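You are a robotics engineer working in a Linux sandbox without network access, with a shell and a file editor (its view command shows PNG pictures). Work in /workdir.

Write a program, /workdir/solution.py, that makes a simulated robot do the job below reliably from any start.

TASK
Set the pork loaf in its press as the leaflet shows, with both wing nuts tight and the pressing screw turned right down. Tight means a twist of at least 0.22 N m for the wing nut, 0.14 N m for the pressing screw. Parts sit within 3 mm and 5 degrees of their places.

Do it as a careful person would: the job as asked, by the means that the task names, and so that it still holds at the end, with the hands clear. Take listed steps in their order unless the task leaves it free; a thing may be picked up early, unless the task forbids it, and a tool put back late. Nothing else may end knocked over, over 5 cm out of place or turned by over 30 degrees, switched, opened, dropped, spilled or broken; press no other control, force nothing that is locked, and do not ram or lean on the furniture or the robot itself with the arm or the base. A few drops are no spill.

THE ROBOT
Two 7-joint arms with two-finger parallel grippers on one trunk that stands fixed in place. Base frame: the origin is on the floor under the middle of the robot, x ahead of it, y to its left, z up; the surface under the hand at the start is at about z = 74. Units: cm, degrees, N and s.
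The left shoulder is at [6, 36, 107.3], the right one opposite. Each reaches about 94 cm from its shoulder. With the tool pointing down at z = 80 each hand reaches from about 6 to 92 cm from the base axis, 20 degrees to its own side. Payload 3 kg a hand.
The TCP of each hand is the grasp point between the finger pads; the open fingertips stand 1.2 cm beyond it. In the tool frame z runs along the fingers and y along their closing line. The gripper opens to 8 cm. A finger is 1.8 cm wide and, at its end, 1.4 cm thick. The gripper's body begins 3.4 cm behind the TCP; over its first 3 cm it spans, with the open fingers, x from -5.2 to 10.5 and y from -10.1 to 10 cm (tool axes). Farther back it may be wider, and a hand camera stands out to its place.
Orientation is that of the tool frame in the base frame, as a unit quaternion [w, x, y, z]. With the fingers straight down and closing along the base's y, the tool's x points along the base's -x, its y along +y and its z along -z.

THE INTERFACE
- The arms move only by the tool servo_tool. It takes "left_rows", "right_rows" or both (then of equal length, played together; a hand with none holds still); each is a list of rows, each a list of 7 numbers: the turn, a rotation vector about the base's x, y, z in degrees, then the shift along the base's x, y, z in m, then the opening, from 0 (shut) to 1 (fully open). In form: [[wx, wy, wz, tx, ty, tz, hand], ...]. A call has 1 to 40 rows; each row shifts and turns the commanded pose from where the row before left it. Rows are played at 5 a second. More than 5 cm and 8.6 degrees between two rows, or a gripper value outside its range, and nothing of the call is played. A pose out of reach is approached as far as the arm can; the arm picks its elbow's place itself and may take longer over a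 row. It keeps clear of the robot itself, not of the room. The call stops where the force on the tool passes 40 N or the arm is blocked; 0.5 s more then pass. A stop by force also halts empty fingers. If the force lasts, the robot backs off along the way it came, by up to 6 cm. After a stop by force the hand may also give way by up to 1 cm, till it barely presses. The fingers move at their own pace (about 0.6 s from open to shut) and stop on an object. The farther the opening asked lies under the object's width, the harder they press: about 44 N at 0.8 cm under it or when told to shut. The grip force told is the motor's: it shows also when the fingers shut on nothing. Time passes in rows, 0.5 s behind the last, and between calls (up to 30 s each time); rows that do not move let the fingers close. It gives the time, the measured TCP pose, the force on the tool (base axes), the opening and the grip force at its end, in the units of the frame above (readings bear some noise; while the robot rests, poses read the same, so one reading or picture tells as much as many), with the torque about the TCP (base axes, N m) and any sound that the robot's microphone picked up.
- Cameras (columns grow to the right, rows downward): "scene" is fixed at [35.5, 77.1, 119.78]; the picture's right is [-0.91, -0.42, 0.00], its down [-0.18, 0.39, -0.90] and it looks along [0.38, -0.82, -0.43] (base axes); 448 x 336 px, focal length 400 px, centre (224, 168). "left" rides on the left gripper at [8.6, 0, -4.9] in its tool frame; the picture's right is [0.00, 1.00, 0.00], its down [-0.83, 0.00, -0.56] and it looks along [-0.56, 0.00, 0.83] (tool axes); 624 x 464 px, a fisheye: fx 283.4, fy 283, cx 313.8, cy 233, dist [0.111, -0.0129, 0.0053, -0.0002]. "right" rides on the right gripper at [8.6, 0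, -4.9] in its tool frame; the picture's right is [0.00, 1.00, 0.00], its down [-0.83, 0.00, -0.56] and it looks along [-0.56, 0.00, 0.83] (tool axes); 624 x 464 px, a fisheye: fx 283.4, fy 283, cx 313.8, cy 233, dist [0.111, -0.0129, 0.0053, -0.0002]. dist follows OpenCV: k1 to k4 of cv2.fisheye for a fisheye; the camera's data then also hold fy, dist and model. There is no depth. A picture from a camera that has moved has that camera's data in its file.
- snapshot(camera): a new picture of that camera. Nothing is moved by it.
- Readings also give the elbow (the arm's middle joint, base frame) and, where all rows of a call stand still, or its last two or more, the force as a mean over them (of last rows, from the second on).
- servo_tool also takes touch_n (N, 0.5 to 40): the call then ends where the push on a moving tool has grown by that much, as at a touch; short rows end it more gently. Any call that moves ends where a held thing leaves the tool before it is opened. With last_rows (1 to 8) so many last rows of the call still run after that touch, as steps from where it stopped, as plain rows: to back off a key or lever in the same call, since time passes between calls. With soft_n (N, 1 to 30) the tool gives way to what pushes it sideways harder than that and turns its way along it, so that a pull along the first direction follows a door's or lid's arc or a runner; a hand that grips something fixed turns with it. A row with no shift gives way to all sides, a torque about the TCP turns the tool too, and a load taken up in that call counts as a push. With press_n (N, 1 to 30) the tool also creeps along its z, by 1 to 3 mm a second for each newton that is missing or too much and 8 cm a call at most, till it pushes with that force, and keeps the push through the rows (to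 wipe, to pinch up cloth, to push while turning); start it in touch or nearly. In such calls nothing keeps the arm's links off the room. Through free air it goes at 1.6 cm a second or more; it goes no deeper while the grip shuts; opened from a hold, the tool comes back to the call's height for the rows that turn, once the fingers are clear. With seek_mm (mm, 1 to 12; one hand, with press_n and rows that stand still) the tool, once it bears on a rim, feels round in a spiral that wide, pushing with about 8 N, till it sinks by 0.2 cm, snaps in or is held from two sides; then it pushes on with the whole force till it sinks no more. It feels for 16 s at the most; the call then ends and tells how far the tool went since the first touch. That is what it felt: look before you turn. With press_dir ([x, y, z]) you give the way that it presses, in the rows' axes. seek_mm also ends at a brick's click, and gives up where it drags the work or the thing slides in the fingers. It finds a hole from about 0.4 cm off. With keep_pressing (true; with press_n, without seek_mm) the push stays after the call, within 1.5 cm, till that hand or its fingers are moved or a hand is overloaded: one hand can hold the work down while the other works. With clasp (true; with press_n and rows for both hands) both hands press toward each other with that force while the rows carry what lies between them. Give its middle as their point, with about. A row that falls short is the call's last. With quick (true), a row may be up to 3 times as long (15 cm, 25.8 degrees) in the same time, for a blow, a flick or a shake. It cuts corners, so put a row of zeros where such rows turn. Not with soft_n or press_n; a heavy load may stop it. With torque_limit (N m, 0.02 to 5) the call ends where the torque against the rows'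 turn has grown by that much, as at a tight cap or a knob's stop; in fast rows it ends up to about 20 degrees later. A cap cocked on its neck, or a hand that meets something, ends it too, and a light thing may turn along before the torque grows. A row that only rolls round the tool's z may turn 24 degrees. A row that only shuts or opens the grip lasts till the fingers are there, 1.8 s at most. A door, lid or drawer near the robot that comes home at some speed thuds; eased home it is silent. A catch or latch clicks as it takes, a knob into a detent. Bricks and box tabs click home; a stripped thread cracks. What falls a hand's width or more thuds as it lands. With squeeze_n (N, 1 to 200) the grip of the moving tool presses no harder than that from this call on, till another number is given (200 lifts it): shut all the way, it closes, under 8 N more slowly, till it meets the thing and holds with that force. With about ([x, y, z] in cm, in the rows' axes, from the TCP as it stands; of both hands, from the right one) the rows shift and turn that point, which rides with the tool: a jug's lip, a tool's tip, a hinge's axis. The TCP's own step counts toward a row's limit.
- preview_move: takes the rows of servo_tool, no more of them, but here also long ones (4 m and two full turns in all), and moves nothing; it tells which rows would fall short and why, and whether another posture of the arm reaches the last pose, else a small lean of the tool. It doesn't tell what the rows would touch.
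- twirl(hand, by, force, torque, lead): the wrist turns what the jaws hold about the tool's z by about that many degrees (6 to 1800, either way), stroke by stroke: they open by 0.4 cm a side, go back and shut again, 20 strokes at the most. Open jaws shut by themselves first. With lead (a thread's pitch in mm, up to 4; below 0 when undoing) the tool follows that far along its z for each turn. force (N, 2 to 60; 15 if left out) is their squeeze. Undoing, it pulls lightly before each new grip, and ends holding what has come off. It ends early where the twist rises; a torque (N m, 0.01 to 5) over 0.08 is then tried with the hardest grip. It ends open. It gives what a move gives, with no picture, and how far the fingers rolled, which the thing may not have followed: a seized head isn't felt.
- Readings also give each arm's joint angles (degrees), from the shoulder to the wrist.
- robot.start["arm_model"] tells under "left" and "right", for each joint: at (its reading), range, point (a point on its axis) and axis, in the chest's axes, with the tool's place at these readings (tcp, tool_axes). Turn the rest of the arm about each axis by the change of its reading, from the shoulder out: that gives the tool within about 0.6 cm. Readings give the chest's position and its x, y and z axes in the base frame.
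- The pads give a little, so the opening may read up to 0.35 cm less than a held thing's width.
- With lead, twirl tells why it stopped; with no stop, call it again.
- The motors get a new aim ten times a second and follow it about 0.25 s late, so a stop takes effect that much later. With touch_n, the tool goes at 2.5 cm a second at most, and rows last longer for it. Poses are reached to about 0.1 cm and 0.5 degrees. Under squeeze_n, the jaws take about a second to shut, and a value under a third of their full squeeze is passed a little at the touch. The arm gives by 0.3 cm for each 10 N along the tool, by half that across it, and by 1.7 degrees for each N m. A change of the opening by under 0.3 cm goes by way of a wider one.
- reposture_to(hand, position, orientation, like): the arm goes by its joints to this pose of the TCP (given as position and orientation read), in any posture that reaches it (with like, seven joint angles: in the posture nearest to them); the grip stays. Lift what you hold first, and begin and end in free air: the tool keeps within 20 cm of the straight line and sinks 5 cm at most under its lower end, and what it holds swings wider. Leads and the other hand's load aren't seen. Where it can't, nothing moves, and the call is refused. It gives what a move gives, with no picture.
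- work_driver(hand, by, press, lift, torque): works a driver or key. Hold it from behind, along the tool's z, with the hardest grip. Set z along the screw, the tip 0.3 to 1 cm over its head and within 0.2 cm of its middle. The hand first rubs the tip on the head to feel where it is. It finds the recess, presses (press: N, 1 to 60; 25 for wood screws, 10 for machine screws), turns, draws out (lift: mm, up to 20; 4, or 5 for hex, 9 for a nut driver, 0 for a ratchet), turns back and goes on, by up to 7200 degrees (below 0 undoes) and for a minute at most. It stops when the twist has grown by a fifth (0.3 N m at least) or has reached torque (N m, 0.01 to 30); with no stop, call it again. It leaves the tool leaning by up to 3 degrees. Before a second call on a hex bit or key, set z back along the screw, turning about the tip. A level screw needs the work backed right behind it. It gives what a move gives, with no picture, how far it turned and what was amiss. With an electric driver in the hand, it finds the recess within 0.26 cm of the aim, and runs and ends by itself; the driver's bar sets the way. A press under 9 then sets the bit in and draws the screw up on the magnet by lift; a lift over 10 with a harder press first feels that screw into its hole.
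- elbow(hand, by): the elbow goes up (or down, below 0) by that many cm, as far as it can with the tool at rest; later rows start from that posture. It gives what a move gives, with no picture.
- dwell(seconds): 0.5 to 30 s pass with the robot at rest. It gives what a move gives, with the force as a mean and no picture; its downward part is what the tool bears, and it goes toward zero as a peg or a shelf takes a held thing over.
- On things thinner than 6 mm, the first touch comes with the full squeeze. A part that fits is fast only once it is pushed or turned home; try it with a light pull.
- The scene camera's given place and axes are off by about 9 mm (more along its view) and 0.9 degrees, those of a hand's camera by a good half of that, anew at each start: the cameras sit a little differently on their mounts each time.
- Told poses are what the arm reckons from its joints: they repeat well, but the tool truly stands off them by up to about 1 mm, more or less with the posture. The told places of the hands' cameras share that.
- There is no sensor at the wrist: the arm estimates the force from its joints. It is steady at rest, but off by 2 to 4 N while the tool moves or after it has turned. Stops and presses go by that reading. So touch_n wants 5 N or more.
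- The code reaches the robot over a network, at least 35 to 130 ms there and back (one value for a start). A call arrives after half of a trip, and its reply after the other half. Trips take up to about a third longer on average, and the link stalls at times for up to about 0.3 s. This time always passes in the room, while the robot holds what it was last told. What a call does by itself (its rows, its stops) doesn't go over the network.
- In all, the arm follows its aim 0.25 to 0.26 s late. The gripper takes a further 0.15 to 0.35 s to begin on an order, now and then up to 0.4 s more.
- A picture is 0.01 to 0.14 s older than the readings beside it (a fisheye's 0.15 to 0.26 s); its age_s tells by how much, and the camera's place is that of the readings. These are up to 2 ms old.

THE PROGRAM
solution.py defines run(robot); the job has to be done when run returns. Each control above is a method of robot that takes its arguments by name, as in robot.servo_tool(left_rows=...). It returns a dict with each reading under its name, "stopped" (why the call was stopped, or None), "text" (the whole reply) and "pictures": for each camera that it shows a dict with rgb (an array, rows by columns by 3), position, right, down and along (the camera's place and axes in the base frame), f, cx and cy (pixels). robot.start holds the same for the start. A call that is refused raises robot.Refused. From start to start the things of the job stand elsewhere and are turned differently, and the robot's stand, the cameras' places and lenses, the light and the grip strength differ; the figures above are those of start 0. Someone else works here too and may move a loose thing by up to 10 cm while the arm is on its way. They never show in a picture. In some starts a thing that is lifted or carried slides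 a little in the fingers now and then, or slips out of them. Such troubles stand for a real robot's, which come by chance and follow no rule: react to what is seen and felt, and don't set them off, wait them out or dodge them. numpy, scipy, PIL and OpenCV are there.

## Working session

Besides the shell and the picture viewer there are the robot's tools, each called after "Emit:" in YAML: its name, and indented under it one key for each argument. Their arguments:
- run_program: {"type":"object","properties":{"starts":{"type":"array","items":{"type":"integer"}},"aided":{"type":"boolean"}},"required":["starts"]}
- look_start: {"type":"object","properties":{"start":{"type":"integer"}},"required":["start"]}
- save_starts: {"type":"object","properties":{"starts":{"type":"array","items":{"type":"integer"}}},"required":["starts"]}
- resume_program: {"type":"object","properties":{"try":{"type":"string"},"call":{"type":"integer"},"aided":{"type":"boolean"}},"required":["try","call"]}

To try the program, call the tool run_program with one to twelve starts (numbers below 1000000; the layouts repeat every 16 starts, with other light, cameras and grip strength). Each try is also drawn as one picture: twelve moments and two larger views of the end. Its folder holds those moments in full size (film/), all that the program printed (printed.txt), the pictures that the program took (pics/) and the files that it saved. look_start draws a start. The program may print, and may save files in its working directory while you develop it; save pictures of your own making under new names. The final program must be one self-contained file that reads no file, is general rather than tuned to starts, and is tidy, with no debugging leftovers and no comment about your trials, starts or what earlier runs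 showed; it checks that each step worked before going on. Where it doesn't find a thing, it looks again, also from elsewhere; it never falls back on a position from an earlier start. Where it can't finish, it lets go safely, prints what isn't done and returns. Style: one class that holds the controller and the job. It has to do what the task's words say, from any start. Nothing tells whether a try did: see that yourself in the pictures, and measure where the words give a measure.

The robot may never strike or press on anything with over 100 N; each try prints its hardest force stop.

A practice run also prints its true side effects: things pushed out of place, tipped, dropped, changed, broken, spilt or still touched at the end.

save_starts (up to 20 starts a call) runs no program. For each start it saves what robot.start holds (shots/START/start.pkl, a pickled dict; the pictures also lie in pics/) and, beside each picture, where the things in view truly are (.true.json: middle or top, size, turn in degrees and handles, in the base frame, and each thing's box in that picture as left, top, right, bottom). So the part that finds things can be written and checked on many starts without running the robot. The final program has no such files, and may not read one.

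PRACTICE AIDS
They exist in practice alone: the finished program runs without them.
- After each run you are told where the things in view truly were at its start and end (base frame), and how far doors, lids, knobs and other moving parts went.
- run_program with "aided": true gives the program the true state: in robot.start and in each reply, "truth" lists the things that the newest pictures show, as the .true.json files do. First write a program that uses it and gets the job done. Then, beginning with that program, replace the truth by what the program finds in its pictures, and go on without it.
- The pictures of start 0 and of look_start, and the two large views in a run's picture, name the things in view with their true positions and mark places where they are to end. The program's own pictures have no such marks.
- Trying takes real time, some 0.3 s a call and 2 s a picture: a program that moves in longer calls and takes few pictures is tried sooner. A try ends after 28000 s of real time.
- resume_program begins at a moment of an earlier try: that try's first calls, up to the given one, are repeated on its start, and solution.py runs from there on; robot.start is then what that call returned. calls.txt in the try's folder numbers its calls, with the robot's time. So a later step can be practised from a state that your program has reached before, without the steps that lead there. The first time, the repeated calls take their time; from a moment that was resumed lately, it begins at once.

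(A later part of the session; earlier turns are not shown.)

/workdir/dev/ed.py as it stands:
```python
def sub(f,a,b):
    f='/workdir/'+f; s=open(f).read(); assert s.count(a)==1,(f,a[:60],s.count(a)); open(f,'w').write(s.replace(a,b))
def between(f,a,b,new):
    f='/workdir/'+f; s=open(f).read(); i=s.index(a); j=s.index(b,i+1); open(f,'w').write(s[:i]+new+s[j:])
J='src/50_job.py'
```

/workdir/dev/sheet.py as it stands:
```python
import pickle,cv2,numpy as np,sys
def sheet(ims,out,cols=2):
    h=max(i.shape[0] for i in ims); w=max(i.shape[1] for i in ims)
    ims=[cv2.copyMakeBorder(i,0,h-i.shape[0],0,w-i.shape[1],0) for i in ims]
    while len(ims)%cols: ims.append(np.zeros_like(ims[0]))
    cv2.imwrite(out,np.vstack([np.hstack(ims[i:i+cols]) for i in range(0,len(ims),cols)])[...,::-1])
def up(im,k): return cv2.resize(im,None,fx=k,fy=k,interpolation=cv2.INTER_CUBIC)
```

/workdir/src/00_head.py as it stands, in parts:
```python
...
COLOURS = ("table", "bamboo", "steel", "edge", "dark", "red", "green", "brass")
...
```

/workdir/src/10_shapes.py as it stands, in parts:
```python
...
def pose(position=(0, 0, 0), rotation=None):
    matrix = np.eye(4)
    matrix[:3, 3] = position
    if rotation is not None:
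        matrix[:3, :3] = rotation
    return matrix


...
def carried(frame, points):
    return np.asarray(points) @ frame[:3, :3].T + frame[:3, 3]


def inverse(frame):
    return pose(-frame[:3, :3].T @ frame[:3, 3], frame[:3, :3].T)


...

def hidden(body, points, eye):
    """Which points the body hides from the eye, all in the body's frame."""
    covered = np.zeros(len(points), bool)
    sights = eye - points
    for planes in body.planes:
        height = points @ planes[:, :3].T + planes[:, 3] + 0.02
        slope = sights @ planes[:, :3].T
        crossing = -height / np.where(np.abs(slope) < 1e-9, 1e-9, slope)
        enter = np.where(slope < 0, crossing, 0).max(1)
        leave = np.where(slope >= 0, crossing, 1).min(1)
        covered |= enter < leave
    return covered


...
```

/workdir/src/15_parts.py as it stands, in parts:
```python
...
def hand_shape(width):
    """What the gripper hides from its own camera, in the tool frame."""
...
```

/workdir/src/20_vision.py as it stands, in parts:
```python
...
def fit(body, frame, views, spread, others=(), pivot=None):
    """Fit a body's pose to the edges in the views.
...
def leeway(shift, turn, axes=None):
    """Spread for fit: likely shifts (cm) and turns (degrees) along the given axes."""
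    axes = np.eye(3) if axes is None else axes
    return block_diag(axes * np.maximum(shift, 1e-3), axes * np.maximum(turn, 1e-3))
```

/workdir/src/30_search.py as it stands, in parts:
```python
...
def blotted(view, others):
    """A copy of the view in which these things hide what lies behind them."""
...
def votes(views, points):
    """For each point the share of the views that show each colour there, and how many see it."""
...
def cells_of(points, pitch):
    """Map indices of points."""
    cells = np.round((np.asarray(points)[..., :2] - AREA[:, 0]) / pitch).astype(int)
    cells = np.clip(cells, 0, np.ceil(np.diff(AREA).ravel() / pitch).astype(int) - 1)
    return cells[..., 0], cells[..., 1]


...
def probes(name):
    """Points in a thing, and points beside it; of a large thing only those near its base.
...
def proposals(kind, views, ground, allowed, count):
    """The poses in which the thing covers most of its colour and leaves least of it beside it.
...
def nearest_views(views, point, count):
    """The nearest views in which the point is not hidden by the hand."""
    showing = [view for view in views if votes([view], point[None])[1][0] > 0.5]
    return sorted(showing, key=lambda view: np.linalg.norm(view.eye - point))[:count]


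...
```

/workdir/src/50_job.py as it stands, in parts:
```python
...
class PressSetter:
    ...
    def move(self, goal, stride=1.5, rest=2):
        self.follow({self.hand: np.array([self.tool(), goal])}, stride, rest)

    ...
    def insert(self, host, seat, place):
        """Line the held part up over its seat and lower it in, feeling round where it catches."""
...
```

```bash
cd /workdir
cat src/20_vision.py src/30_search.py; grep -A14 "pick screw" runs/016_start3/printed.txt | cut -c1-170
```

```text
# ---------------------------------------------------------------- pictures

def make_view(picture, hand, tool, width):
    """A fisheye picture with its camera, its colours and its map of colour gradients."""
    axes = Rotation.from_matrix([picture["right"], picture["down"], picture["along"]]).as_matrix()
    rgb = np.asarray(picture["rgb"])
    smooth = cv2.GaussianBlur(rgb.astype(np.float32), (0, 0), 0.7)
    smooth *= 110 / max(20.0, np.median(smooth[60:-120, 100:-100]))
    dx = cv2.Scharr(smooth, -1, 1, 0, scale=1 / 32)
    dy = cv2.Scharr(smooth, -1, 0, 1, scale=1 / 32)
    tensor = np.dstack([(dx * dx).mean(2), (dx * dy).mean(2), (dy * dy).mean(2)])
    noise = np.sqrt(np.percentile((tensor[..., 0] + tensor[..., 2])[60:-120, 100:-100], 30))
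    eye = np.array(picture["position"], float)
    return Record(hand=hand, rgb=rgb, colour=smooth, tensor=tensor, noise=noise, tool=tool,
                  width=width, told_eye=eye, told_axes=axes, eye=eye, axes=axes,
                  focal=np.array([picture["f"], picture["fy"]]),
                  centre=np.array([picture["cx"], picture["cy"]]),
                  bend=np.array([1, *picture["dist"]])[::-1])


def correct_view(view, error):
    """Apply a camera's mounting error: a shift and a turn in the camera's axes."""
    view.eye = view.told_eye + error[:3] @ view.told_axes
    view.axes = spin(error[3:]) @ view.told_axes


def project(view, points):
    """Pixels of points, and whether they fall inside the picture."""
    local = (points - view.eye) @ view.axes.T
    off_axis = np.hypot(local[..., 0], local[..., 1]) + 1e-9
    angle = np.arctan2(off_axis, local[..., 2])
    scale = angle * np.polyval(view.bend, angle * angle) / off_axis
    pixels = local[..., :2] * scale[..., None] * view.focal + view.centre
    rows, columns = view.rgb.shape[:2]
    inside = ((angle < 1.05) & (pixels[..., 0] > 4) & (pixels[..., 0] < columns - 5)
              & (pixels[..., 1] > 4) & (pixels[..., 1] < rows - 5))
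    return pixels, inside


def sight_lines(view, pixels):
    """Unit directions of pixels in the camera's axes."""
    flat = (pixels - view.centre) / view.focal
    radius = np.linalg.norm(flat, axis=-1, keepdims=True) + 1e-9
    angles = np.linspace(0, 1.5, 600)
    angle = np.interp(radius, angles * np.polyval(view.bend, angles ** 2), angles)
    return np.concatenate([flat * np.sin(angle) / radius, np.cos(angle)], -1)


def sample(image, pixels, how=cv2.INTER_LINEAR):
    return cv2.remap(image, pixels.astype(np.float32), None, how, borderMode=cv2.BORDER_REPLICATE)


def outline(body, frame, view, others=(), limit=260):
    """The body's edge points that the view can see: places, pixels and normals in the picture."""
    eye = carried(inverse(frame), view.eye)
    sights = eye - body.points
    first, second = (body.first * sights).sum(1) > 0, (body.second * sights).sum(1) > 0
    chosen = np.flatnonzero((first != second) | (body.sharp & first))
    points = carried(frame, body.points[chosen])
    pixels, seen = project(view, points)
    steps = project(view, points + 0.05 * body.tangents[chosen] @ frame[:3, :3].T)[0] - pixels
    spans = np.linalg.norm(steps, axis=1) / 0.05 * body.lengths[chosen]
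    seen &= ~hidden(body, body.points[chosen], eye)
    for other, place in [(hand_shape(round(view.width, 1)), view.tool), *others]:
        back = inverse(place)
        seen[seen] = ~hidden(other, carried(back, points[seen]), carried(back, view.eye))
    covered = np.cumsum(spans * seen)
    if len(covered) == 0 or covered[-1] < 20:
        return np.zeros((0, 3)), np.zeros((0, 2)), np.zeros((0, 2))
    count = int(min(limit, covered[-1] / 2))
    picks = np.unique(np.searchsorted(covered, (np.arange(count) + 0.5) * covered[-1] / count))
    return points[picks], pixels[picks], unit(steps[picks, ::-1] * [1, -1])


def edge_profiles(view, pixels, normals, offsets):
    """Gradient across each point's edge along its normal, and how much of an edge that is (0-1)."""
    tensor = sample(view.tensor, pixels[:, None] + offsets[:, None] * normals[:, None],
                    cv2.INTER_CUBIC)
    nx, ny = normals[:, :1], normals[:, 1:]
    across = tensor[..., 0] * nx * nx + 2 * tensor[..., 1] * nx * ny + tensor[..., 2] * ny * ny
    along = tensor[..., 0] + tensor[..., 2] - across
    clean = np.maximum(across - 3 * np.maximum(along, 0), 0)
    return np.sqrt(np.maximum(across, 0)), clean / (clean + (1.5 + 1.5 * view.noise) ** 2)


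def edge_peaks(view, pixels, normals, reach, count=6):
    """The strongest edges near each point along its normal: their offsets and weights."""
    offsets = np.arange(-reach, reach + 0.1, 0.5)
    slope, weight = edge_profiles(view, pixels, normals, offsets)
    before, here, after = slope[:, :-2], slope[:, 1:-1], slope[:, 2:]
    weight = weight[:, 1:-1] * ((here > before) & (here >= after))
    bias = 0.25 * (after - before) / np.maximum(2 * here - before - after, 1e-6)
    best = np.argsort(-weight, 1)[:, :count]
    return (np.take_along_axis(offsets[1:-1] + np.clip(bias, -0.3, 0.3), best, 1),
            np.take_along_axis(weight, best, 1))


def nudged(frame, pivot, step):
    """The frame shifted by step[:3] and turned by step[3:] degrees about the pivot."""
    turn = spin(step[3:])
    return pose(pivot + step[:3] + turn @ (frame[:3, 3] - pivot), turn @ frame[:3, :3])


def edge_terms(body, frame, views, others, pivot, reach):
    """For all seen edge points: how a small move shifts them, and the edges found near them."""
    terms = []
    for index, view in enumerate(views):
        points, pixels, normals = outline(body, frame, view, others)
        if len(points):
            rates = np.column_stack([((project(view, points + 0.01 * axis)[0] - pixels)
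                                      * normals).sum(1) / 0.01 for axis in np.eye(3)])
            rates = np.hstack([rates, np.radians(np.cross(points - pivot, rates))])
            terms.append((rates, *edge_peaks(view, pixels, normals, reach),
                          np.full(len(points), index)))
    return [np.concatenate(column) for column in zip(*terms)]


def best_move(rates, offsets, weights, spread, reach):
    """The move within the spread that lays most points on edges, by narrowing random search."""
    random = np.random.default_rng(0)
    keep = random.permutation(len(rates))[:350]
    rates, offsets, weights = rates[keep] @ spread, offsets[keep], weights[keep]
    grid = np.arange(-reach - 2, reach + 2.1, 0.5)
    rows = np.arange(len(rates)) * len(grid)
    moves = random.normal(size=(1500, spread.shape[1]))
    moves[0] = 0
    for blur, jitter in ((2.0, 0.4), (1.5, 0.2), (1.0, 0.1), (0.8, 0.05), (0.8, 0.0)):
        closeness = np.exp(-0.5 * ((grid[:, None] - offsets[:, None]) / blur) ** 2)
        table = (weights[:, None] * closeness).max(2).ravel()
        cells = np.clip((moves @ rates.T - grid[0]) * 2 + 0.5, 0, len(grid) - 1).astype(int)
        merit = table[cells + rows].mean(1) - 0.004 * (moves ** 2).sum(1)
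        elite = moves[np.argsort(-merit)[:30]]
        children = np.repeat(elite, 20, 0)
        moves = np.vstack([elite, children + jitter * random.normal(size=children.shape)])
    return spread @ elite[0]


def fit(body, frame, views, spread, others=(), pivot=None):
    """Fit a body's pose to the edges in the views.

    spread is a 6 x n matrix whose columns are the likely moves (cm and degrees, about the
    pivot). Gives the pose, the share of its edges that is seen, and that share in each view.
    """
    pivot = carried(frame, body.middle) if pivot is None else pivot
    start, move = frame, np.zeros(spread.shape[1])
    terms = edge_terms(body, frame, views, others, pivot, 3)
    if not terms:
        return Record(frame=frame, score=0.0, shares=np.full(len(views), np.nan))
    sway = np.percentile(np.linalg.norm(terms[0] @ spread, axis=1), 80)
    if sway > 1.2:
        reach = int(min(2.5 * sway + 2, 24))
        terms = edge_terms(body, frame, views, others, pivot, reach)
        move = np.linalg.pinv(spread) @ best_move(*terms[:3], spread, reach)
    for blur in (1.5, 1.0, 0.7):
        frame = nudged(start, pivot, spread @ move)
        terms = edge_terms(body, frame, views, others, pivot + (spread @ move)[:3], 4)
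        if not terms:
            return Record(frame=frame, score=0.0, shares=np.full(len(views), np.nan))
        rates, offsets, weights, owners = terms
        rates, step = rates @ spread, np.zeros_like(move)
        for _ in range(6):
            near = weights * np.exp(-0.5 * ((offsets - (rates @ step)[:, None]) / blur) ** 2)
            pull = near / (near.sum(1, keepdims=True) + 0.2) * TRUST / blur ** 2
            step = np.linalg.solve((rates.T * pull.sum(1)) @ rates + np.eye(len(move)),
                                   rates.T @ (pull * offsets).sum(1) - move)
        move = move + step
    support = (weights * np.exp(-0.5 * (offsets - (rates @ step)[:, None]) ** 2)).max(1)
    shares = np.array([support[owners == index].mean() if np.any(owners == index) else np.nan
                       for index in range(len(views))])
    return Record(frame=nudged(start, pivot, spread @ move), score=support.mean(), shares=shares)


def leeway(shift, turn, axes=None):
    """Spread for fit: likely shifts (cm) and turns (degrees) along the given axes."""
    axes = np.eye(3) if axes is None else axes
    return block_diag(axes * np.maximum(shift, 1e-3), axes * np.maximum(turn, 1e-3))


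# ---------------------------------------------------------------- colours

def tints(view):
    """Logarithms of red over green, blue over green, and brightness."""
    logs = np.log(view.colour + 5)
    return np.dstack([logs[..., 0] - logs[..., 1], logs[..., 2] - logs[..., 1], logs.mean(2)])


def table_tint(views, height):
    """The commonest pale tint on the table in front of the robot, as one camera sees it."""
    points = np.mgrid[56:88:1.0, -55:56:1.0, height:height + 1].reshape(3, -1).T
    seen = []
    for view in views:
        pixels, inside = project(view, points)
        seen.append(sample(tints(view), pixels[None])[0, inside, :2])
    seen = np.vstack(seen)
    seen = seen[(abs(seen) < 0.35).all(1) & (seen[:, 0] - seen[:, 1] < 0.2)]
    tint = np.median(seen, 0)
    for _ in range(12):
        weights = np.exp(-0.5 * (((seen - tint) / 0.025) ** 2).sum(1))
        tint = weights @ seen / weights.sum()
    return tint


def paint(view, tint):
    """Give the view a map of how well each pixel fits each colour, and whether it is unhidden."""
    red, blue, light = np.moveaxis(cv2.GaussianBlur(tints(view), (0, 0), 0.6) - [*tint, 0], 2, 0)
    table = np.exp(-0.5 * ((red / 0.03) ** 2 + (blue / 0.03) ** 2))
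    light = light - (np.median(light[table > 0.7]) if np.mean(table > 0.7) > 0.03 else 4.7)
    warm, slope = red - blue, np.sqrt(view.tensor[..., 0] + view.tensor[..., 2])
    grey = ramp(red + blue, 0.02, 0.08) * ramp(warm, 0.3, 0.15)
    maps = dict(
        table=table,
        bamboo=ramp(warm, 0.3, 0.45) * ramp(red, 0.1, 0.18) * ramp(red, 0.6, 0.5),
        steel=np.maximum(grey, ramp(light, 0.6, 0.9) * ramp(warm, 0.3, 0.15)),
        dark=grey * ramp(light, 0.4, 0),
        edge=cv2.GaussianBlur(ramp(slope, 3, 10), (0, 0), 1.5),
        red=ramp(red, 0.5, 0.7) * ramp(blue, -0.45, -0.3),
        green=ramp(red, 0.1, 0) * ramp(blue, -0.15, -0.3),
        brass=ramp(red + blue, -0.15, -0.35) * ramp(red, 0.05, 0.15))
    rows, columns = table.shape
    coarse = np.mgrid[2:rows:4, 2:columns:4][::-1].transpose(1, 2, 0)
    lines, back = sight_lines(view, coarse.reshape(-1, 2)) @ view.axes, inverse(view.tool)
    covered = hidden(hand_shape(round(view.width, 1)), carried(back, view.eye + 25 * lines),
                     carried(back, view.eye)).reshape(coarse.shape[:2])
    clear = cv2.resize((~ndimage.binary_dilation(covered)).astype(np.uint8), (columns, rows))
    layers = [maps[colour] for colour in COLOURS] + [np.ones_like(table)]
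    view.paint = (255 * np.dstack(layers) * clear[..., None]).astype(np.uint8)


def blotted(view, others):
    """A copy of the view in which these things hide what lies behind them."""
    clear = np.ones(view.paint.shape[:2], np.uint8)
    for body, frame in others:
        for corners in body.solids:
            shares = np.linspace(0, 1, 5)[:, None, None]
            points = (corners * shares + np.roll(corners, 1, 0) * (1 - shares)).reshape(-1, 3)
            pixels = np.clip(project(view, carried(frame, points))[0], -2000, 2000)
            cv2.fillConvexPoly(clear, cv2.convexHull(pixels.round().astype(np.int32)), 0)
    return Record(**{**vars(view), "paint": view.paint * cv2.erode(clear, None)[..., None]})


def votes(views, points):
    """For each point the share of the views that show each colour there, and how many see it."""
    total = np.zeros((*points.shape[:-1], len(COLOURS) + 1), np.float32)
    for view in views:
        pixels, inside = project(view, points)
        columns, rows = (pixels[inside] + 0.5).astype(int).T
        total[inside] += view.paint[rows, columns]
    return total[..., :-1] / np.maximum(total[..., -1:], 3 * 255), total[..., -1] / 255


# ---------------------------------------------------------------- finding things

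def grid(pitch):
    """x and y of the cells of a map of the work area."""
    return np.mgrid[AREA[0, 0]:AREA[0, 1]:pitch, AREA[1, 0]:AREA[1, 1]:pitch].transpose(1, 2, 0)


def cells_of(points, pitch):
    """Map indices of points."""
    cells = np.round((np.asarray(points)[..., :2] - AREA[:, 0]) / pitch).astype(int)
    cells = np.clip(cells, 0, np.ceil(np.diff(AREA).ravel() / pitch).astype(int) - 1)
    return cells[..., 0], cells[..., 1]


def fill_outline(image, points, pitch, value):
    """Raise the cells under the convex hull of the points to a value."""
    corners = np.round((points[:, 1::-1] - AREA[::-1, 0]) / pitch * 16).astype(np.int32)
    patch = cv2.fillConvexPoly(np.zeros(image.shape, np.uint8), cv2.convexHull(corners), 1, shift=4)
    image[patch > 0] = np.maximum(image[patch > 0], value)


def table_top(views, height):
    """How far each cell of a 0.5 cm map lies inside the table's edge."""
    places = grid(0.5)
    shares = votes(views, np.dstack([places, np.full(places.shape[:2], height)]))[0]
    bare = ndimage.binary_opening(shares[..., COLOURS.index("table")] > 0.55, np.ones((3, 3)))
    labels, count = ndimage.label(bare)
    large = np.bincount(labels.ravel(), minlength=count + 1) > 600
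    top = np.zeros(bare.shape, np.uint8)
    fill_outline(top, places[bare & large[labels]], 0.5, 1)
    return 0.5 * (ndimage.distance_transform_edt(top) - ndimage.distance_transform_edt(1 - top))


def resting(kind, rotation, place):
    """The pose of a thing turned so, with its middle over the place and its lowest point on it."""
    middle = rotation @ kind.body.middle
    lowest = (kind.body.corners @ rotation[2]).min()
    return pose(np.asarray(place) - [middle[0], middle[1], lowest], rotation)


@functools.cache
def probes(name):
    """Points in a thing, and points beside it; of a large thing only those near its base.

    A mirror-like thing has no colour of its own, so its points are put on its edges.
    """
    body, random = kinds()[name].body, np.random.default_rng(0)
    low, high = body.corners.min(0) - 2, body.corners.max(0) + 2
    if body.radius > 12:
        low[2], high[2] = 0, 1
    points = random.uniform(low, high, (20000, 3))
    gaps, count = gap_to(body, points), int(40 + 12 * body.radius)
    own = body.points[body.sharp] if kinds()[name].colour == "edge" else points[gaps < -0.1]
    return random.permutation(own)[:count], points[(gaps > 0.6) & (gaps < 2)][:count]


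def proposals(kind, views, ground, allowed, count):
    """The poses in which the thing covers most of its colour and leaves least of it beside it.

    ground and allowed are maps of 0.5 cm pitch. Gives up to count poses for each lean.
    """
    @functools.cache
    def layer(level):
        shares = votes(views, np.dstack([grid(0.5), ground + 0.5 * level]))[0]
        return np.pad(shares[..., COLOURS.index(kind.colour)], 60)

    (rows, columns), found, chosen = allowed.shape, [], []
    for rotation in kind.rests:
        frame, merit = resting(kind, rotation, (0, 0, 0)), np.zeros((rows, columns), np.float32)
        for points, weight in zip(probes(kind.name), (1, -0.7)):
            cells = np.round(carried(frame, points) * 2).astype(int)
            cells = cells[cells[:, 2] >= 0]
            for x, y, level in cells + [60, 60, 0]:
                level -= level % 2 * (level > 6)
                merit += weight / len(cells) * layer(level)[x:x + rows, y:y + columns]
        merit *= allowed
        peaks = np.argwhere((merit == ndimage.maximum_filter(merit, 5)) & (merit > 0.08))
        found += [(merit[x, y], np.array([x, y]), rotation) for x, y in peaks]
    found.sort(key=lambda item: -item[0])
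    for merit, cell, rotation in found[:3000]:
        rivals = [np.linalg.norm(spot - cell) for _, spot, other in chosen
                  if abs(other[2, 2] - rotation[2, 2]) < 0.05]
        if merit > 0.4 * found[0][0] and len(rivals) < count and sum(np.less(rivals, 6)) < 3:
            chosen.append((merit, cell, rotation))
    return [(merit, resting(kind, rotation, [*grid(0.5)[x, y], ground[x, y]]))
            for merit, (x, y), rotation in chosen]


def nearest_views(views, point, count):
    """The nearest views in which the point is not hidden by the hand."""
    showing = [view for view in views if votes([view], point[None])[1][0] > 0.5]
    return sorted(showing, key=lambda view: np.linalg.norm(view.eye - point))[:count]


def search(kind, views, ground, allowed, others):
    """The best pose of a thing among the allowed cells, as fit gives it, or None."""
    large = kind.body.radius > 12
    lean, best = 0.3 if large else 8, None
    clear = [blotted(view, others) for view in views]
    for merit, frame in proposals(kind, clear, ground, allowed, 3 if large else 8):
        near = nearest_views(views, carried(frame, kind.body.middle * [1, 1, not large]), 7)
        found = fit(kind.body, frame, near, leeway([0.7, 0.7, 0.3], [lean, lean, 8]), others)
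        found = fit(kind.body, found.frame, near, leeway([0.2] * 3, [lean / 2] * 2 + [4]), others)
        corners = carried(found.frame, kind.body.corners)
        support = (corners[:, 2] - ground[cells_of(corners, 0.5)]).min()
        found.merit = found.score + 0.3 * merit
        if -1.2 < support < 1.5 and len(near) > 1 and (best is None or found.merit > best.merit):
            best = found
    return best
[345 t606]  pick screw right cost 0.1 lean 0 grip [0.  0.  5.2] 1.4 skew 0 final True
      fit#21 v10 screw 0.67 d[ 0.13  0.11 -0.06] r[-0.1 -0.1  0.3]
[349 t612]    play {'touch_n': 7.0} r p[ 54.8  -19.8   79.04] F[-1.1 -1.2 -0.4] Tz0.06 w2.86  
[350 t614]    play {} r p[ 54.8  -19.79  79.05] F[-1.2 -1.  -0.1] Tz0.02 w1.64  
[351 t616]  picked r p[ 54.79 -19.81  83.09] F[ 0.8 -1.2 -2.5] Tz0.00 w1.64
      fit#22 v11 screw 0.71 d[-0.13 -0.02 -0.03] r[ 1.  -0.   0.4]
      fit#23 v11 screw 0.71 d[-0.14 -0.02 -0.02] r[1.1 0.  0.4]
      fit#24 v11 bar 0.69 d[-0.08  0.3   0.02] r[ 0.   0.  -0.9]
[353 t619]    aim [63.43 -1.25 87.74] hold [-0.03  0.12  5.17] part [ 0.02 -0.23  3.6 ] lean 1.1
      fit#25 v12 screw 0.76 d[ 0.14  0.07 -0.05] r[ 0.1 -1.3 -0.4]
      fit#26 v12 screw 0.76 d[ 0.15  0.09 -0.06] r[ 0.2 -1.4 -0.4]
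      fit#27 v12 bar 0.77 d[-0.1   0.29  0.01] r[ 0.   0.2 -0.9]
[355 t621]    aim [63.41 -1.25 87.74] hold [-0.14  0.01  5.22] part [0.06 0.06 1.44] lean 1.0
[357 t624]    play {'touch_n': 8.0} r p[63.55 -1.32 93.46] F[ 0.2 -0.2  0.6] Tz0.05 w1.64 stopped in row 7 (right hand): the force on the tool changed by as much as was a
[358 t628]    play {'press_n': 9, 'seek_mm': 3, 'press_dir': [0, 0, -1]} r p[63.5  -1.15 91.96] F[-0.3 -0.1  1.6] Tz-0.02 w1.64 stopped in row 1 (right hand): it sank and
```

```bash
cd /workdir && cat dev/logs.py dev/env.py dev/t_search.py; cat src/25_calibration.py
```

```text
from env import *
def load(run):
    L=pickle.load(open(glob.glob('/workdir/runs/%s*/log.pkl'%run)[0],'rb')); return L
def view(L,n):
    d=L['views'][n]; rgb=cv2.imdecode(d['jpg'],1)
    pic=dict(rgb=rgb,right=d['told_axes'][0],down=d['told_axes'][1],along=d['told_axes'][2],position=d['told_eye'],f=d['focal'][0],fy=d['focal'][1],cx=d['centre'][0],cy=d['centre'][1],dist=d['bend'][::-1][1:])
    v=make_view(pic,d['hand'],d['tool'],d['width']); correct_view(v,L['mounts'][d['hand']]); paint(v,L['tints'][d['hand']]); return v
def show_fit(L,k,size=440,margin=1.25):
    f=L['fits'][k]; v=view(L,f['view']); others=[(kinds()[n].bulk,fr) for n,fr in f['others']]
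    im=overlay(kinds()[f['name']].body,f['frame'],v,size,others,margin); cv2.putText(im,'#%d v%d %s %.2f'%(k,f['view'],f['name'],f['score']),(3,14),0,.5,(255,255,0),1); return im
if __name__=='__main__':
    L=load(sys.argv[1]); ims=[]
    for a in sys.argv[2:]:
        ims.append(view(L,int(a[1:])).rgb if a[0]=='v' else show_fit(L,int(a)))
    sheet(ims,'/workdir/v/a.png',2 if sys.argv[2][0]=='v' else 3)
import sys,glob,pickle,json,time; sys.path.insert(0,'/workdir/dev')
from sheet import *
np.set_printoptions(linewidth=200,suppress=True,precision=2)
for f in sorted(glob.glob('/workdir/src/[0-4]*.py')): exec(compile(open(f).read(),f,'exec'))
CAL=pickle.load(open('/workdir/dev/cal.pkl','rb'))
RC=np.array([[0,1,0],[-.8272,0,-.5619],[-.5619,0,.8272]])
def views_of(path,s):
    out=[]
    for sh in pickle.load(open(glob.glob(path)[0]+'/shots.pkl','rb')):
        h=sh['cam']; p=sh['pic']
        R=Rotation.from_matrix(np.array([p['right'],p['down'],p['along']]).T@RC).as_matrix()
        v=make_view(p,h,pose(p['position']-R@[8.6,0,-4.9],R),sh['read'][h+'_gripper_width']); v.tag=sh['tag']
        correct_view(v,CAL[s][:6] if h=='left' else CAL[s][6:12]); out.append(v)
    return out
def survey_of(s): return views_of(f'/workdir/runs/00[45]_start{s}',s)
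def truth_of(s):
    out=[];seen=set()
    for c in ['scene','left','right']:
        for t in json.load(open(f'/workdir/shots/{s}/pics/000_{c}.true.json'))['things']:
            k=(t['name'],tuple(t['centre']))
            if k not in seen: seen.add(k); out.append(t)
    return out
def overlay(body,frame,v,size=300,others=(),margin=1.25):
    P,px,n=outline(body,frame,v,others,limit=400)
    if len(px)==0: return np.zeros((size,size,3),np.uint8)
    c=(px.min(0)+px.max(0))/2; r=(px.max(0)-px.min(0)).max()/2*margin+4; k=size/2/r
    im=cv2.warpAffine(v.rgb,np.array([[k,0,size/2-k*c[0]],[0,k,size/2-k*c[1]]]),(size,size),flags=cv2.INTER_CUBIC)
    for q in (px-c)*k+size/2: cv2.circle(im,(int(q[0]*16),int(q[1]*16)),12,(0,255,255),-1,cv2.LINE_AA,4)
    return im
def ortho(v,frame,w,h,k=100,cx=0,cy=0,grid=True):
    X,Y=np.meshgrid(cx+np.arange(-w/2,w/2,1/k),cy-np.arange(-h/2,h/2,1/k))
    im=sample(v.rgb,project(v,carried(frame,np.stack([X,Y,0*X],-1)))[0],cv2.INTER_CUBIC)
    if grid:
        m=((abs(X-np.round(X/grid)*grid)<.5/k+1e-6)|(abs(Y-np.round(Y/grid)*grid)<.5/k+1e-6)); im[m]=im[m]//2+np.array([0,127,127],np.uint8)
    return im
import sys; sys.path.insert(0,'/workdir/dev')
from env import *
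NAME={'press foot':'foot','steel mould':'mould','wrapped pork loaf':'loaf','press plunger':'plunger','cross bar':'bar','spacer tube':'tube','wing nut':'nut','pressing screw':'screw','bamboo board':'board'}
def find_all(V):
    tint={h:table_tint([v for v in V if v.hand==h],74) for h in HANDS}
    for v in V: paint(v,tint[v.hand])
    inside=table_top(V,74.)
    ground=np.full(inside.shape,74.); things=[]; taken=np.zeros(inside.shape,np.uint8)
    for name in ['board','board','leaflet','foot','bar','loaf','tube','tube','nut','nut','screw','plunger','mould']:
        k=kinds()[name]; t0=time.time()
        allowed=(inside>0)&(ndimage.distance_transform_edt(1-taken)>(2 if name!='board' else 15) if taken.any() else True)
        others=[(t.kind.body,t.frame) for t in things if t.kind.name not in('board',)]
        r=search(k,V,ground,allowed,others)
        if r is None: print('none',name); continue
        r.kind=k; r.t=time.time()-t0; things.append(r)
        if name=='board':
            fill_outline(ground,carried(r.frame,k.body.corners),.5,74.8) if len(things)==0 else None
        fill_outline(taken,carried(r.frame,k.body.corners),.5,1)
        if len(things)==2:
            ground=ground+.8*taken; taken[:]=0
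    return things,inside
if __name__=='__main__':
  for s in map(int,sys.argv[1:]):
    V=survey_of(s); t0=time.time(); things,inside=find_all(V); T=truth_of(s); out=[]
    for r in things:
        c=carried(r.frame,r.kind.body.middle); ts=[t for t in T if NAME.get(t['name'],'leaflet')==r.kind.name]
        tilt=angle_between(r.frame[:3,2],[0,0,1])
        if ts:
            t=min(ts,key=lambda t:np.linalg.norm(c-t['centre'])); e=np.linalg.norm((c-t['centre'])[:2 if r.kind.name=='board' else 3]); dt=min(abs(tilt-t['tilt']),abs(180-tilt-t['tilt']))
            dy=wrapped(2*(heading(r.frame[:3,0])-t['yaw']))/2 if r.kind.name in('board','foot','bar','nut','screw') else 0
            out.append('%s %.2f'%(r.kind.name[:3],r.score)+(' !e%.1f t%.0f y%.0f'%(e,dt,dy) if e>.25 or dt>3 or abs(dy)>5 else ''))
        else: out.append('%s %.2f (%.0f,%.0f,%.1f)'%(r.kind.name[:3],r.score,*r.frame[:3,3]))
    print(s,'%.0fs'%(time.time()-t0),' '.join(out),flush=True)
    pickle.dump(([(r.kind.name,r.frame) for r in things],inside),open(f'/workdir/dev/found{s}.pkl','wb'))


# ---------------------------------------------------------------- calibration

def features(view):
    """Sight lines and descriptors of a picture's distinctive spots."""
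    grey = cv2.cvtColor(view.rgb, cv2.COLOR_RGB2GRAY)
    grey = np.clip(grey * (110 / max(20, np.median(grey))), 0, 255).astype(np.uint8)
    finder = cv2.SIFT_create(1500, contrastThreshold=0.015, enable_precise_upscale=True)
    spots, descriptors = finder.detectAndCompute(grey, None)
    lines = sight_lines(view, np.array([spot.pt for spot in spots]))
    central = lines[:, 2] > 0.5
    return lines[central], np.sqrt(descriptors / descriptors.sum(1, keepdims=True))[central]


def matches(views):
    """Spots seen in two views: the numbers of both views and the sight line in each."""
    found, pairs = [features(view) for view in views], []
    for i, j in itertools.combinations(range(len(views)), 2):
        base = views[j].eye - views[i].eye
        likeness = found[i][1] @ found[j][1].T
        partner = likeness.argmax(1)
        second, first = np.partition(likeness, -2, axis=1)[:, -2:].T
        good = (1 - first < 0.7 * (1 - second)) & (likeness.argmax(0)[partner] == range(len(first)))
        lines, others = found[i][0][good], found[j][0][partner[good]]
        a, b = lines @ views[i].axes, others @ views[j].axes
        normal = np.cross(a, b)
        size = (normal * normal).sum(1) + 1e-9
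        depths = np.array([(np.cross(base, ray) * normal).sum(1) / size for ray in (b, a)])
        good = (depths.min(0) > 15) & (abs(normal @ base) / np.sqrt(size) < 1.5 + 0.03 * depths[0])
        pairs.append((np.full(good.sum(), i), np.full(good.sum(), j), lines[good], others[good]))
    return [np.concatenate(column) for column in zip(*pairs)]


def mounting_errors(views):
    """How each hand's camera sits off its told place, from sight lines that have to meet."""
    first, second, lines, others = matches(views)
    slack = np.array([0.08] * 3 + [0.1] * 3)

    def misses(values, scale):
        mounts, wobble = values[:12].reshape(2, 6), values[12:].reshape(-1, 6)
        for view, own in zip(views, wobble if len(wobble) else np.zeros((len(views), 6))):
            correct_view(view, mounts[HANDS.index(view.hand)] + own)
        axes, eyes = np.array([view.axes for view in views]), np.array([view.eye for view in views])
        a = np.einsum("ni,nij->nj", lines, axes[first])
        b = np.einsum("ni,nij->nj", others, axes[second])
        base = eyes[second] - eyes[first]
        across_a, across_b = np.cross(base, a), np.cross(base, b)
        pixels = views[0].focal[0] * (a * across_b).sum(1) / np.sqrt(
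            (across_a ** 2).sum(1) + (across_b ** 2).sum(1))
        robust = np.sign(pixels) * scale * np.sqrt(np.log1p((pixels / scale) ** 2))
        return np.concatenate([robust, mounts.ravel(), (wobble / slack).ravel()])

    values = np.zeros(12)
    for scale in (3, 1, 0.5):
        values = least_squares(misses, values, args=(scale,)).x
    values = least_squares(misses, np.r_[values, np.zeros(6 * len(views))], args=(0.5,),
                           max_nfev=8).x
    return dict(zip(HANDS, values[:12].reshape(2, 6)))
```

```bash
cd /workdir && cp -r src /tmp/src_backup1 && python3 - <<'P'
import sys; sys.path.insert(0,'dev')
from ed import *

# ---- shapes: joined
sub('src/10_shapes.py','''def hidden(body, points, eye):''','''def joined(parts):
    """One shape out of several, each given with its pose."""
    def gathered(field, move):
        return np.concatenate([move(frame, getattr(body, field)) for body, frame in parts])

    return Record(
        planes=[faces @ inverse(frame) for body, frame in parts for faces in body.planes],
        points=gathered("points", carried), middle=parts[0][0].middle,
        **{field: gathered(field, lambda frame, vectors: vectors @ frame[:3, :3].T)
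           for field in ("tangents", "first", "second")},
        **{field: gathered(field, lambda _, values: values) for field in ("sharp", "lengths")})


def hidden(body, points, eye):''')
sub('src/20_vision.py','''    for other, place in [(hand_shape(round(view.width, 1)), view.tool), *others]:
        back = inverse(place)
        seen[seen] = ~hidden(other, carried(back, points[seen]), carried(back, view.eye))
''','''    seen[seen] = in_sight(view, points[seen], others)
''')
sub('src/20_vision.py','''def outline(body''','''def in_sight(view, points, others):
    """Which points neither the hand nor these other things hide from the camera."""
    seen = np.ones(len(points), bool)
    for other, place in [(hand_shape(round(view.width, 1)), view.tool), *others]:
        back = inverse(place)
        seen[seen] = ~hidden(other, carried(back, points[seen]), carried(back, view.eye))
    return seen


def outline(body''')

# ---- search
S='src/30_search.py'
sub(S,"def proposals(kind, views, ground, allowed, count):","def proposals(kind, rotations, views, ground, allowed, count):")
sub(S,"    for rotation in kind.rests:\n","    for rotation in rotations:\n")
between(S,"def search(kind,","    return best\n",'''def colour_share(kind, frame, views, others):
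    """How much of what the views can see of a thing has its colour."""
    points = carried(frame, probes(kind.name)[0])
    shares = np.concatenate([np.zeros(5)] + [
        3 * votes([view], points[in_sight(view, points, others)])[0][:, COLOURS.index(kind.colour)]
        for view in views])
    return shares.mean()


def refit(kind, frame, views, others, rough):
    """Fit a thing to the nearest views, first within a rough leeway and then finely."""
    large = kind.body.radius > 12
    lean = 0.3 if large else 8
    near = nearest_views(views, carried(frame, kind.body.middle * [1, 1, not large]), 7)
    found = fit(kind.body, frame, near, leeway([rough, rough, 0.3], [lean, lean, 8]), others)
    found = fit(kind.body, found.frame, near, leeway([0.2] * 3, [lean / 2] * 2 + [4]), others)
    found.score *= len(near) > 1
    found.colour = colour_share(kind, found.frame, near, others)
    return found


def search(kind, rotations, views, ground, allowed, others):
    """The best pose of a thing among the allowed cells, as fit gives it, or None."""
    clear, best = [blotted(view, others) for view in views], None
    count = 3 if kind.body.radius > 12 else 8 if len(rotations) < 80 else 5
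    for merit, frame in proposals(kind, rotations, clear, ground, allowed, count):
        found = refit(kind, frame, views, others, 0.7)
        corners = carried(found.frame, kind.body.corners)
        support = (corners[:, 2] - ground[cells_of(corners, 0.5)]).min()
        found.merit = found.score + 0.3 * merit
        if -1.2 < support < 1.5 and (best is None or found.merit > best.merit):
            best = found
''')
P
sed -n '/^def rests/,/^@/p' src/15_parts.py; sed -n '/^def search/,$p' src/30_search.py
```

```text
def rests(*choices):
    """Orientations to look for a thing in, from triples of a lean, a range of yaws and its step."""
    return [about_z(yaw) @ about_x(lean) for lean, span, step in choices
            for yaw in range(0, span, step)]


@functools.cache
def search(kind, rotations, views, ground, allowed, others):
    """The best pose of a thing among the allowed cells, as fit gives it, or None."""
    clear, best = [blotted(view, others) for view in views], None
    count = 3 if kind.body.radius > 12 else 8 if len(rotations) < 80 else 5
    for merit, frame in proposals(kind, rotations, clear, ground, allowed, count):
        found = refit(kind, frame, views, others, 0.7)
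        corners = carried(found.frame, kind.body.corners)
        support = (corners[:, 2] - ground[cells_of(corners, 0.5)]).min()
        found.merit = found.score + 0.3 * merit
        if -1.2 < support < 1.5 and (best is None or found.merit > best.merit):
            best = found
    return best
```

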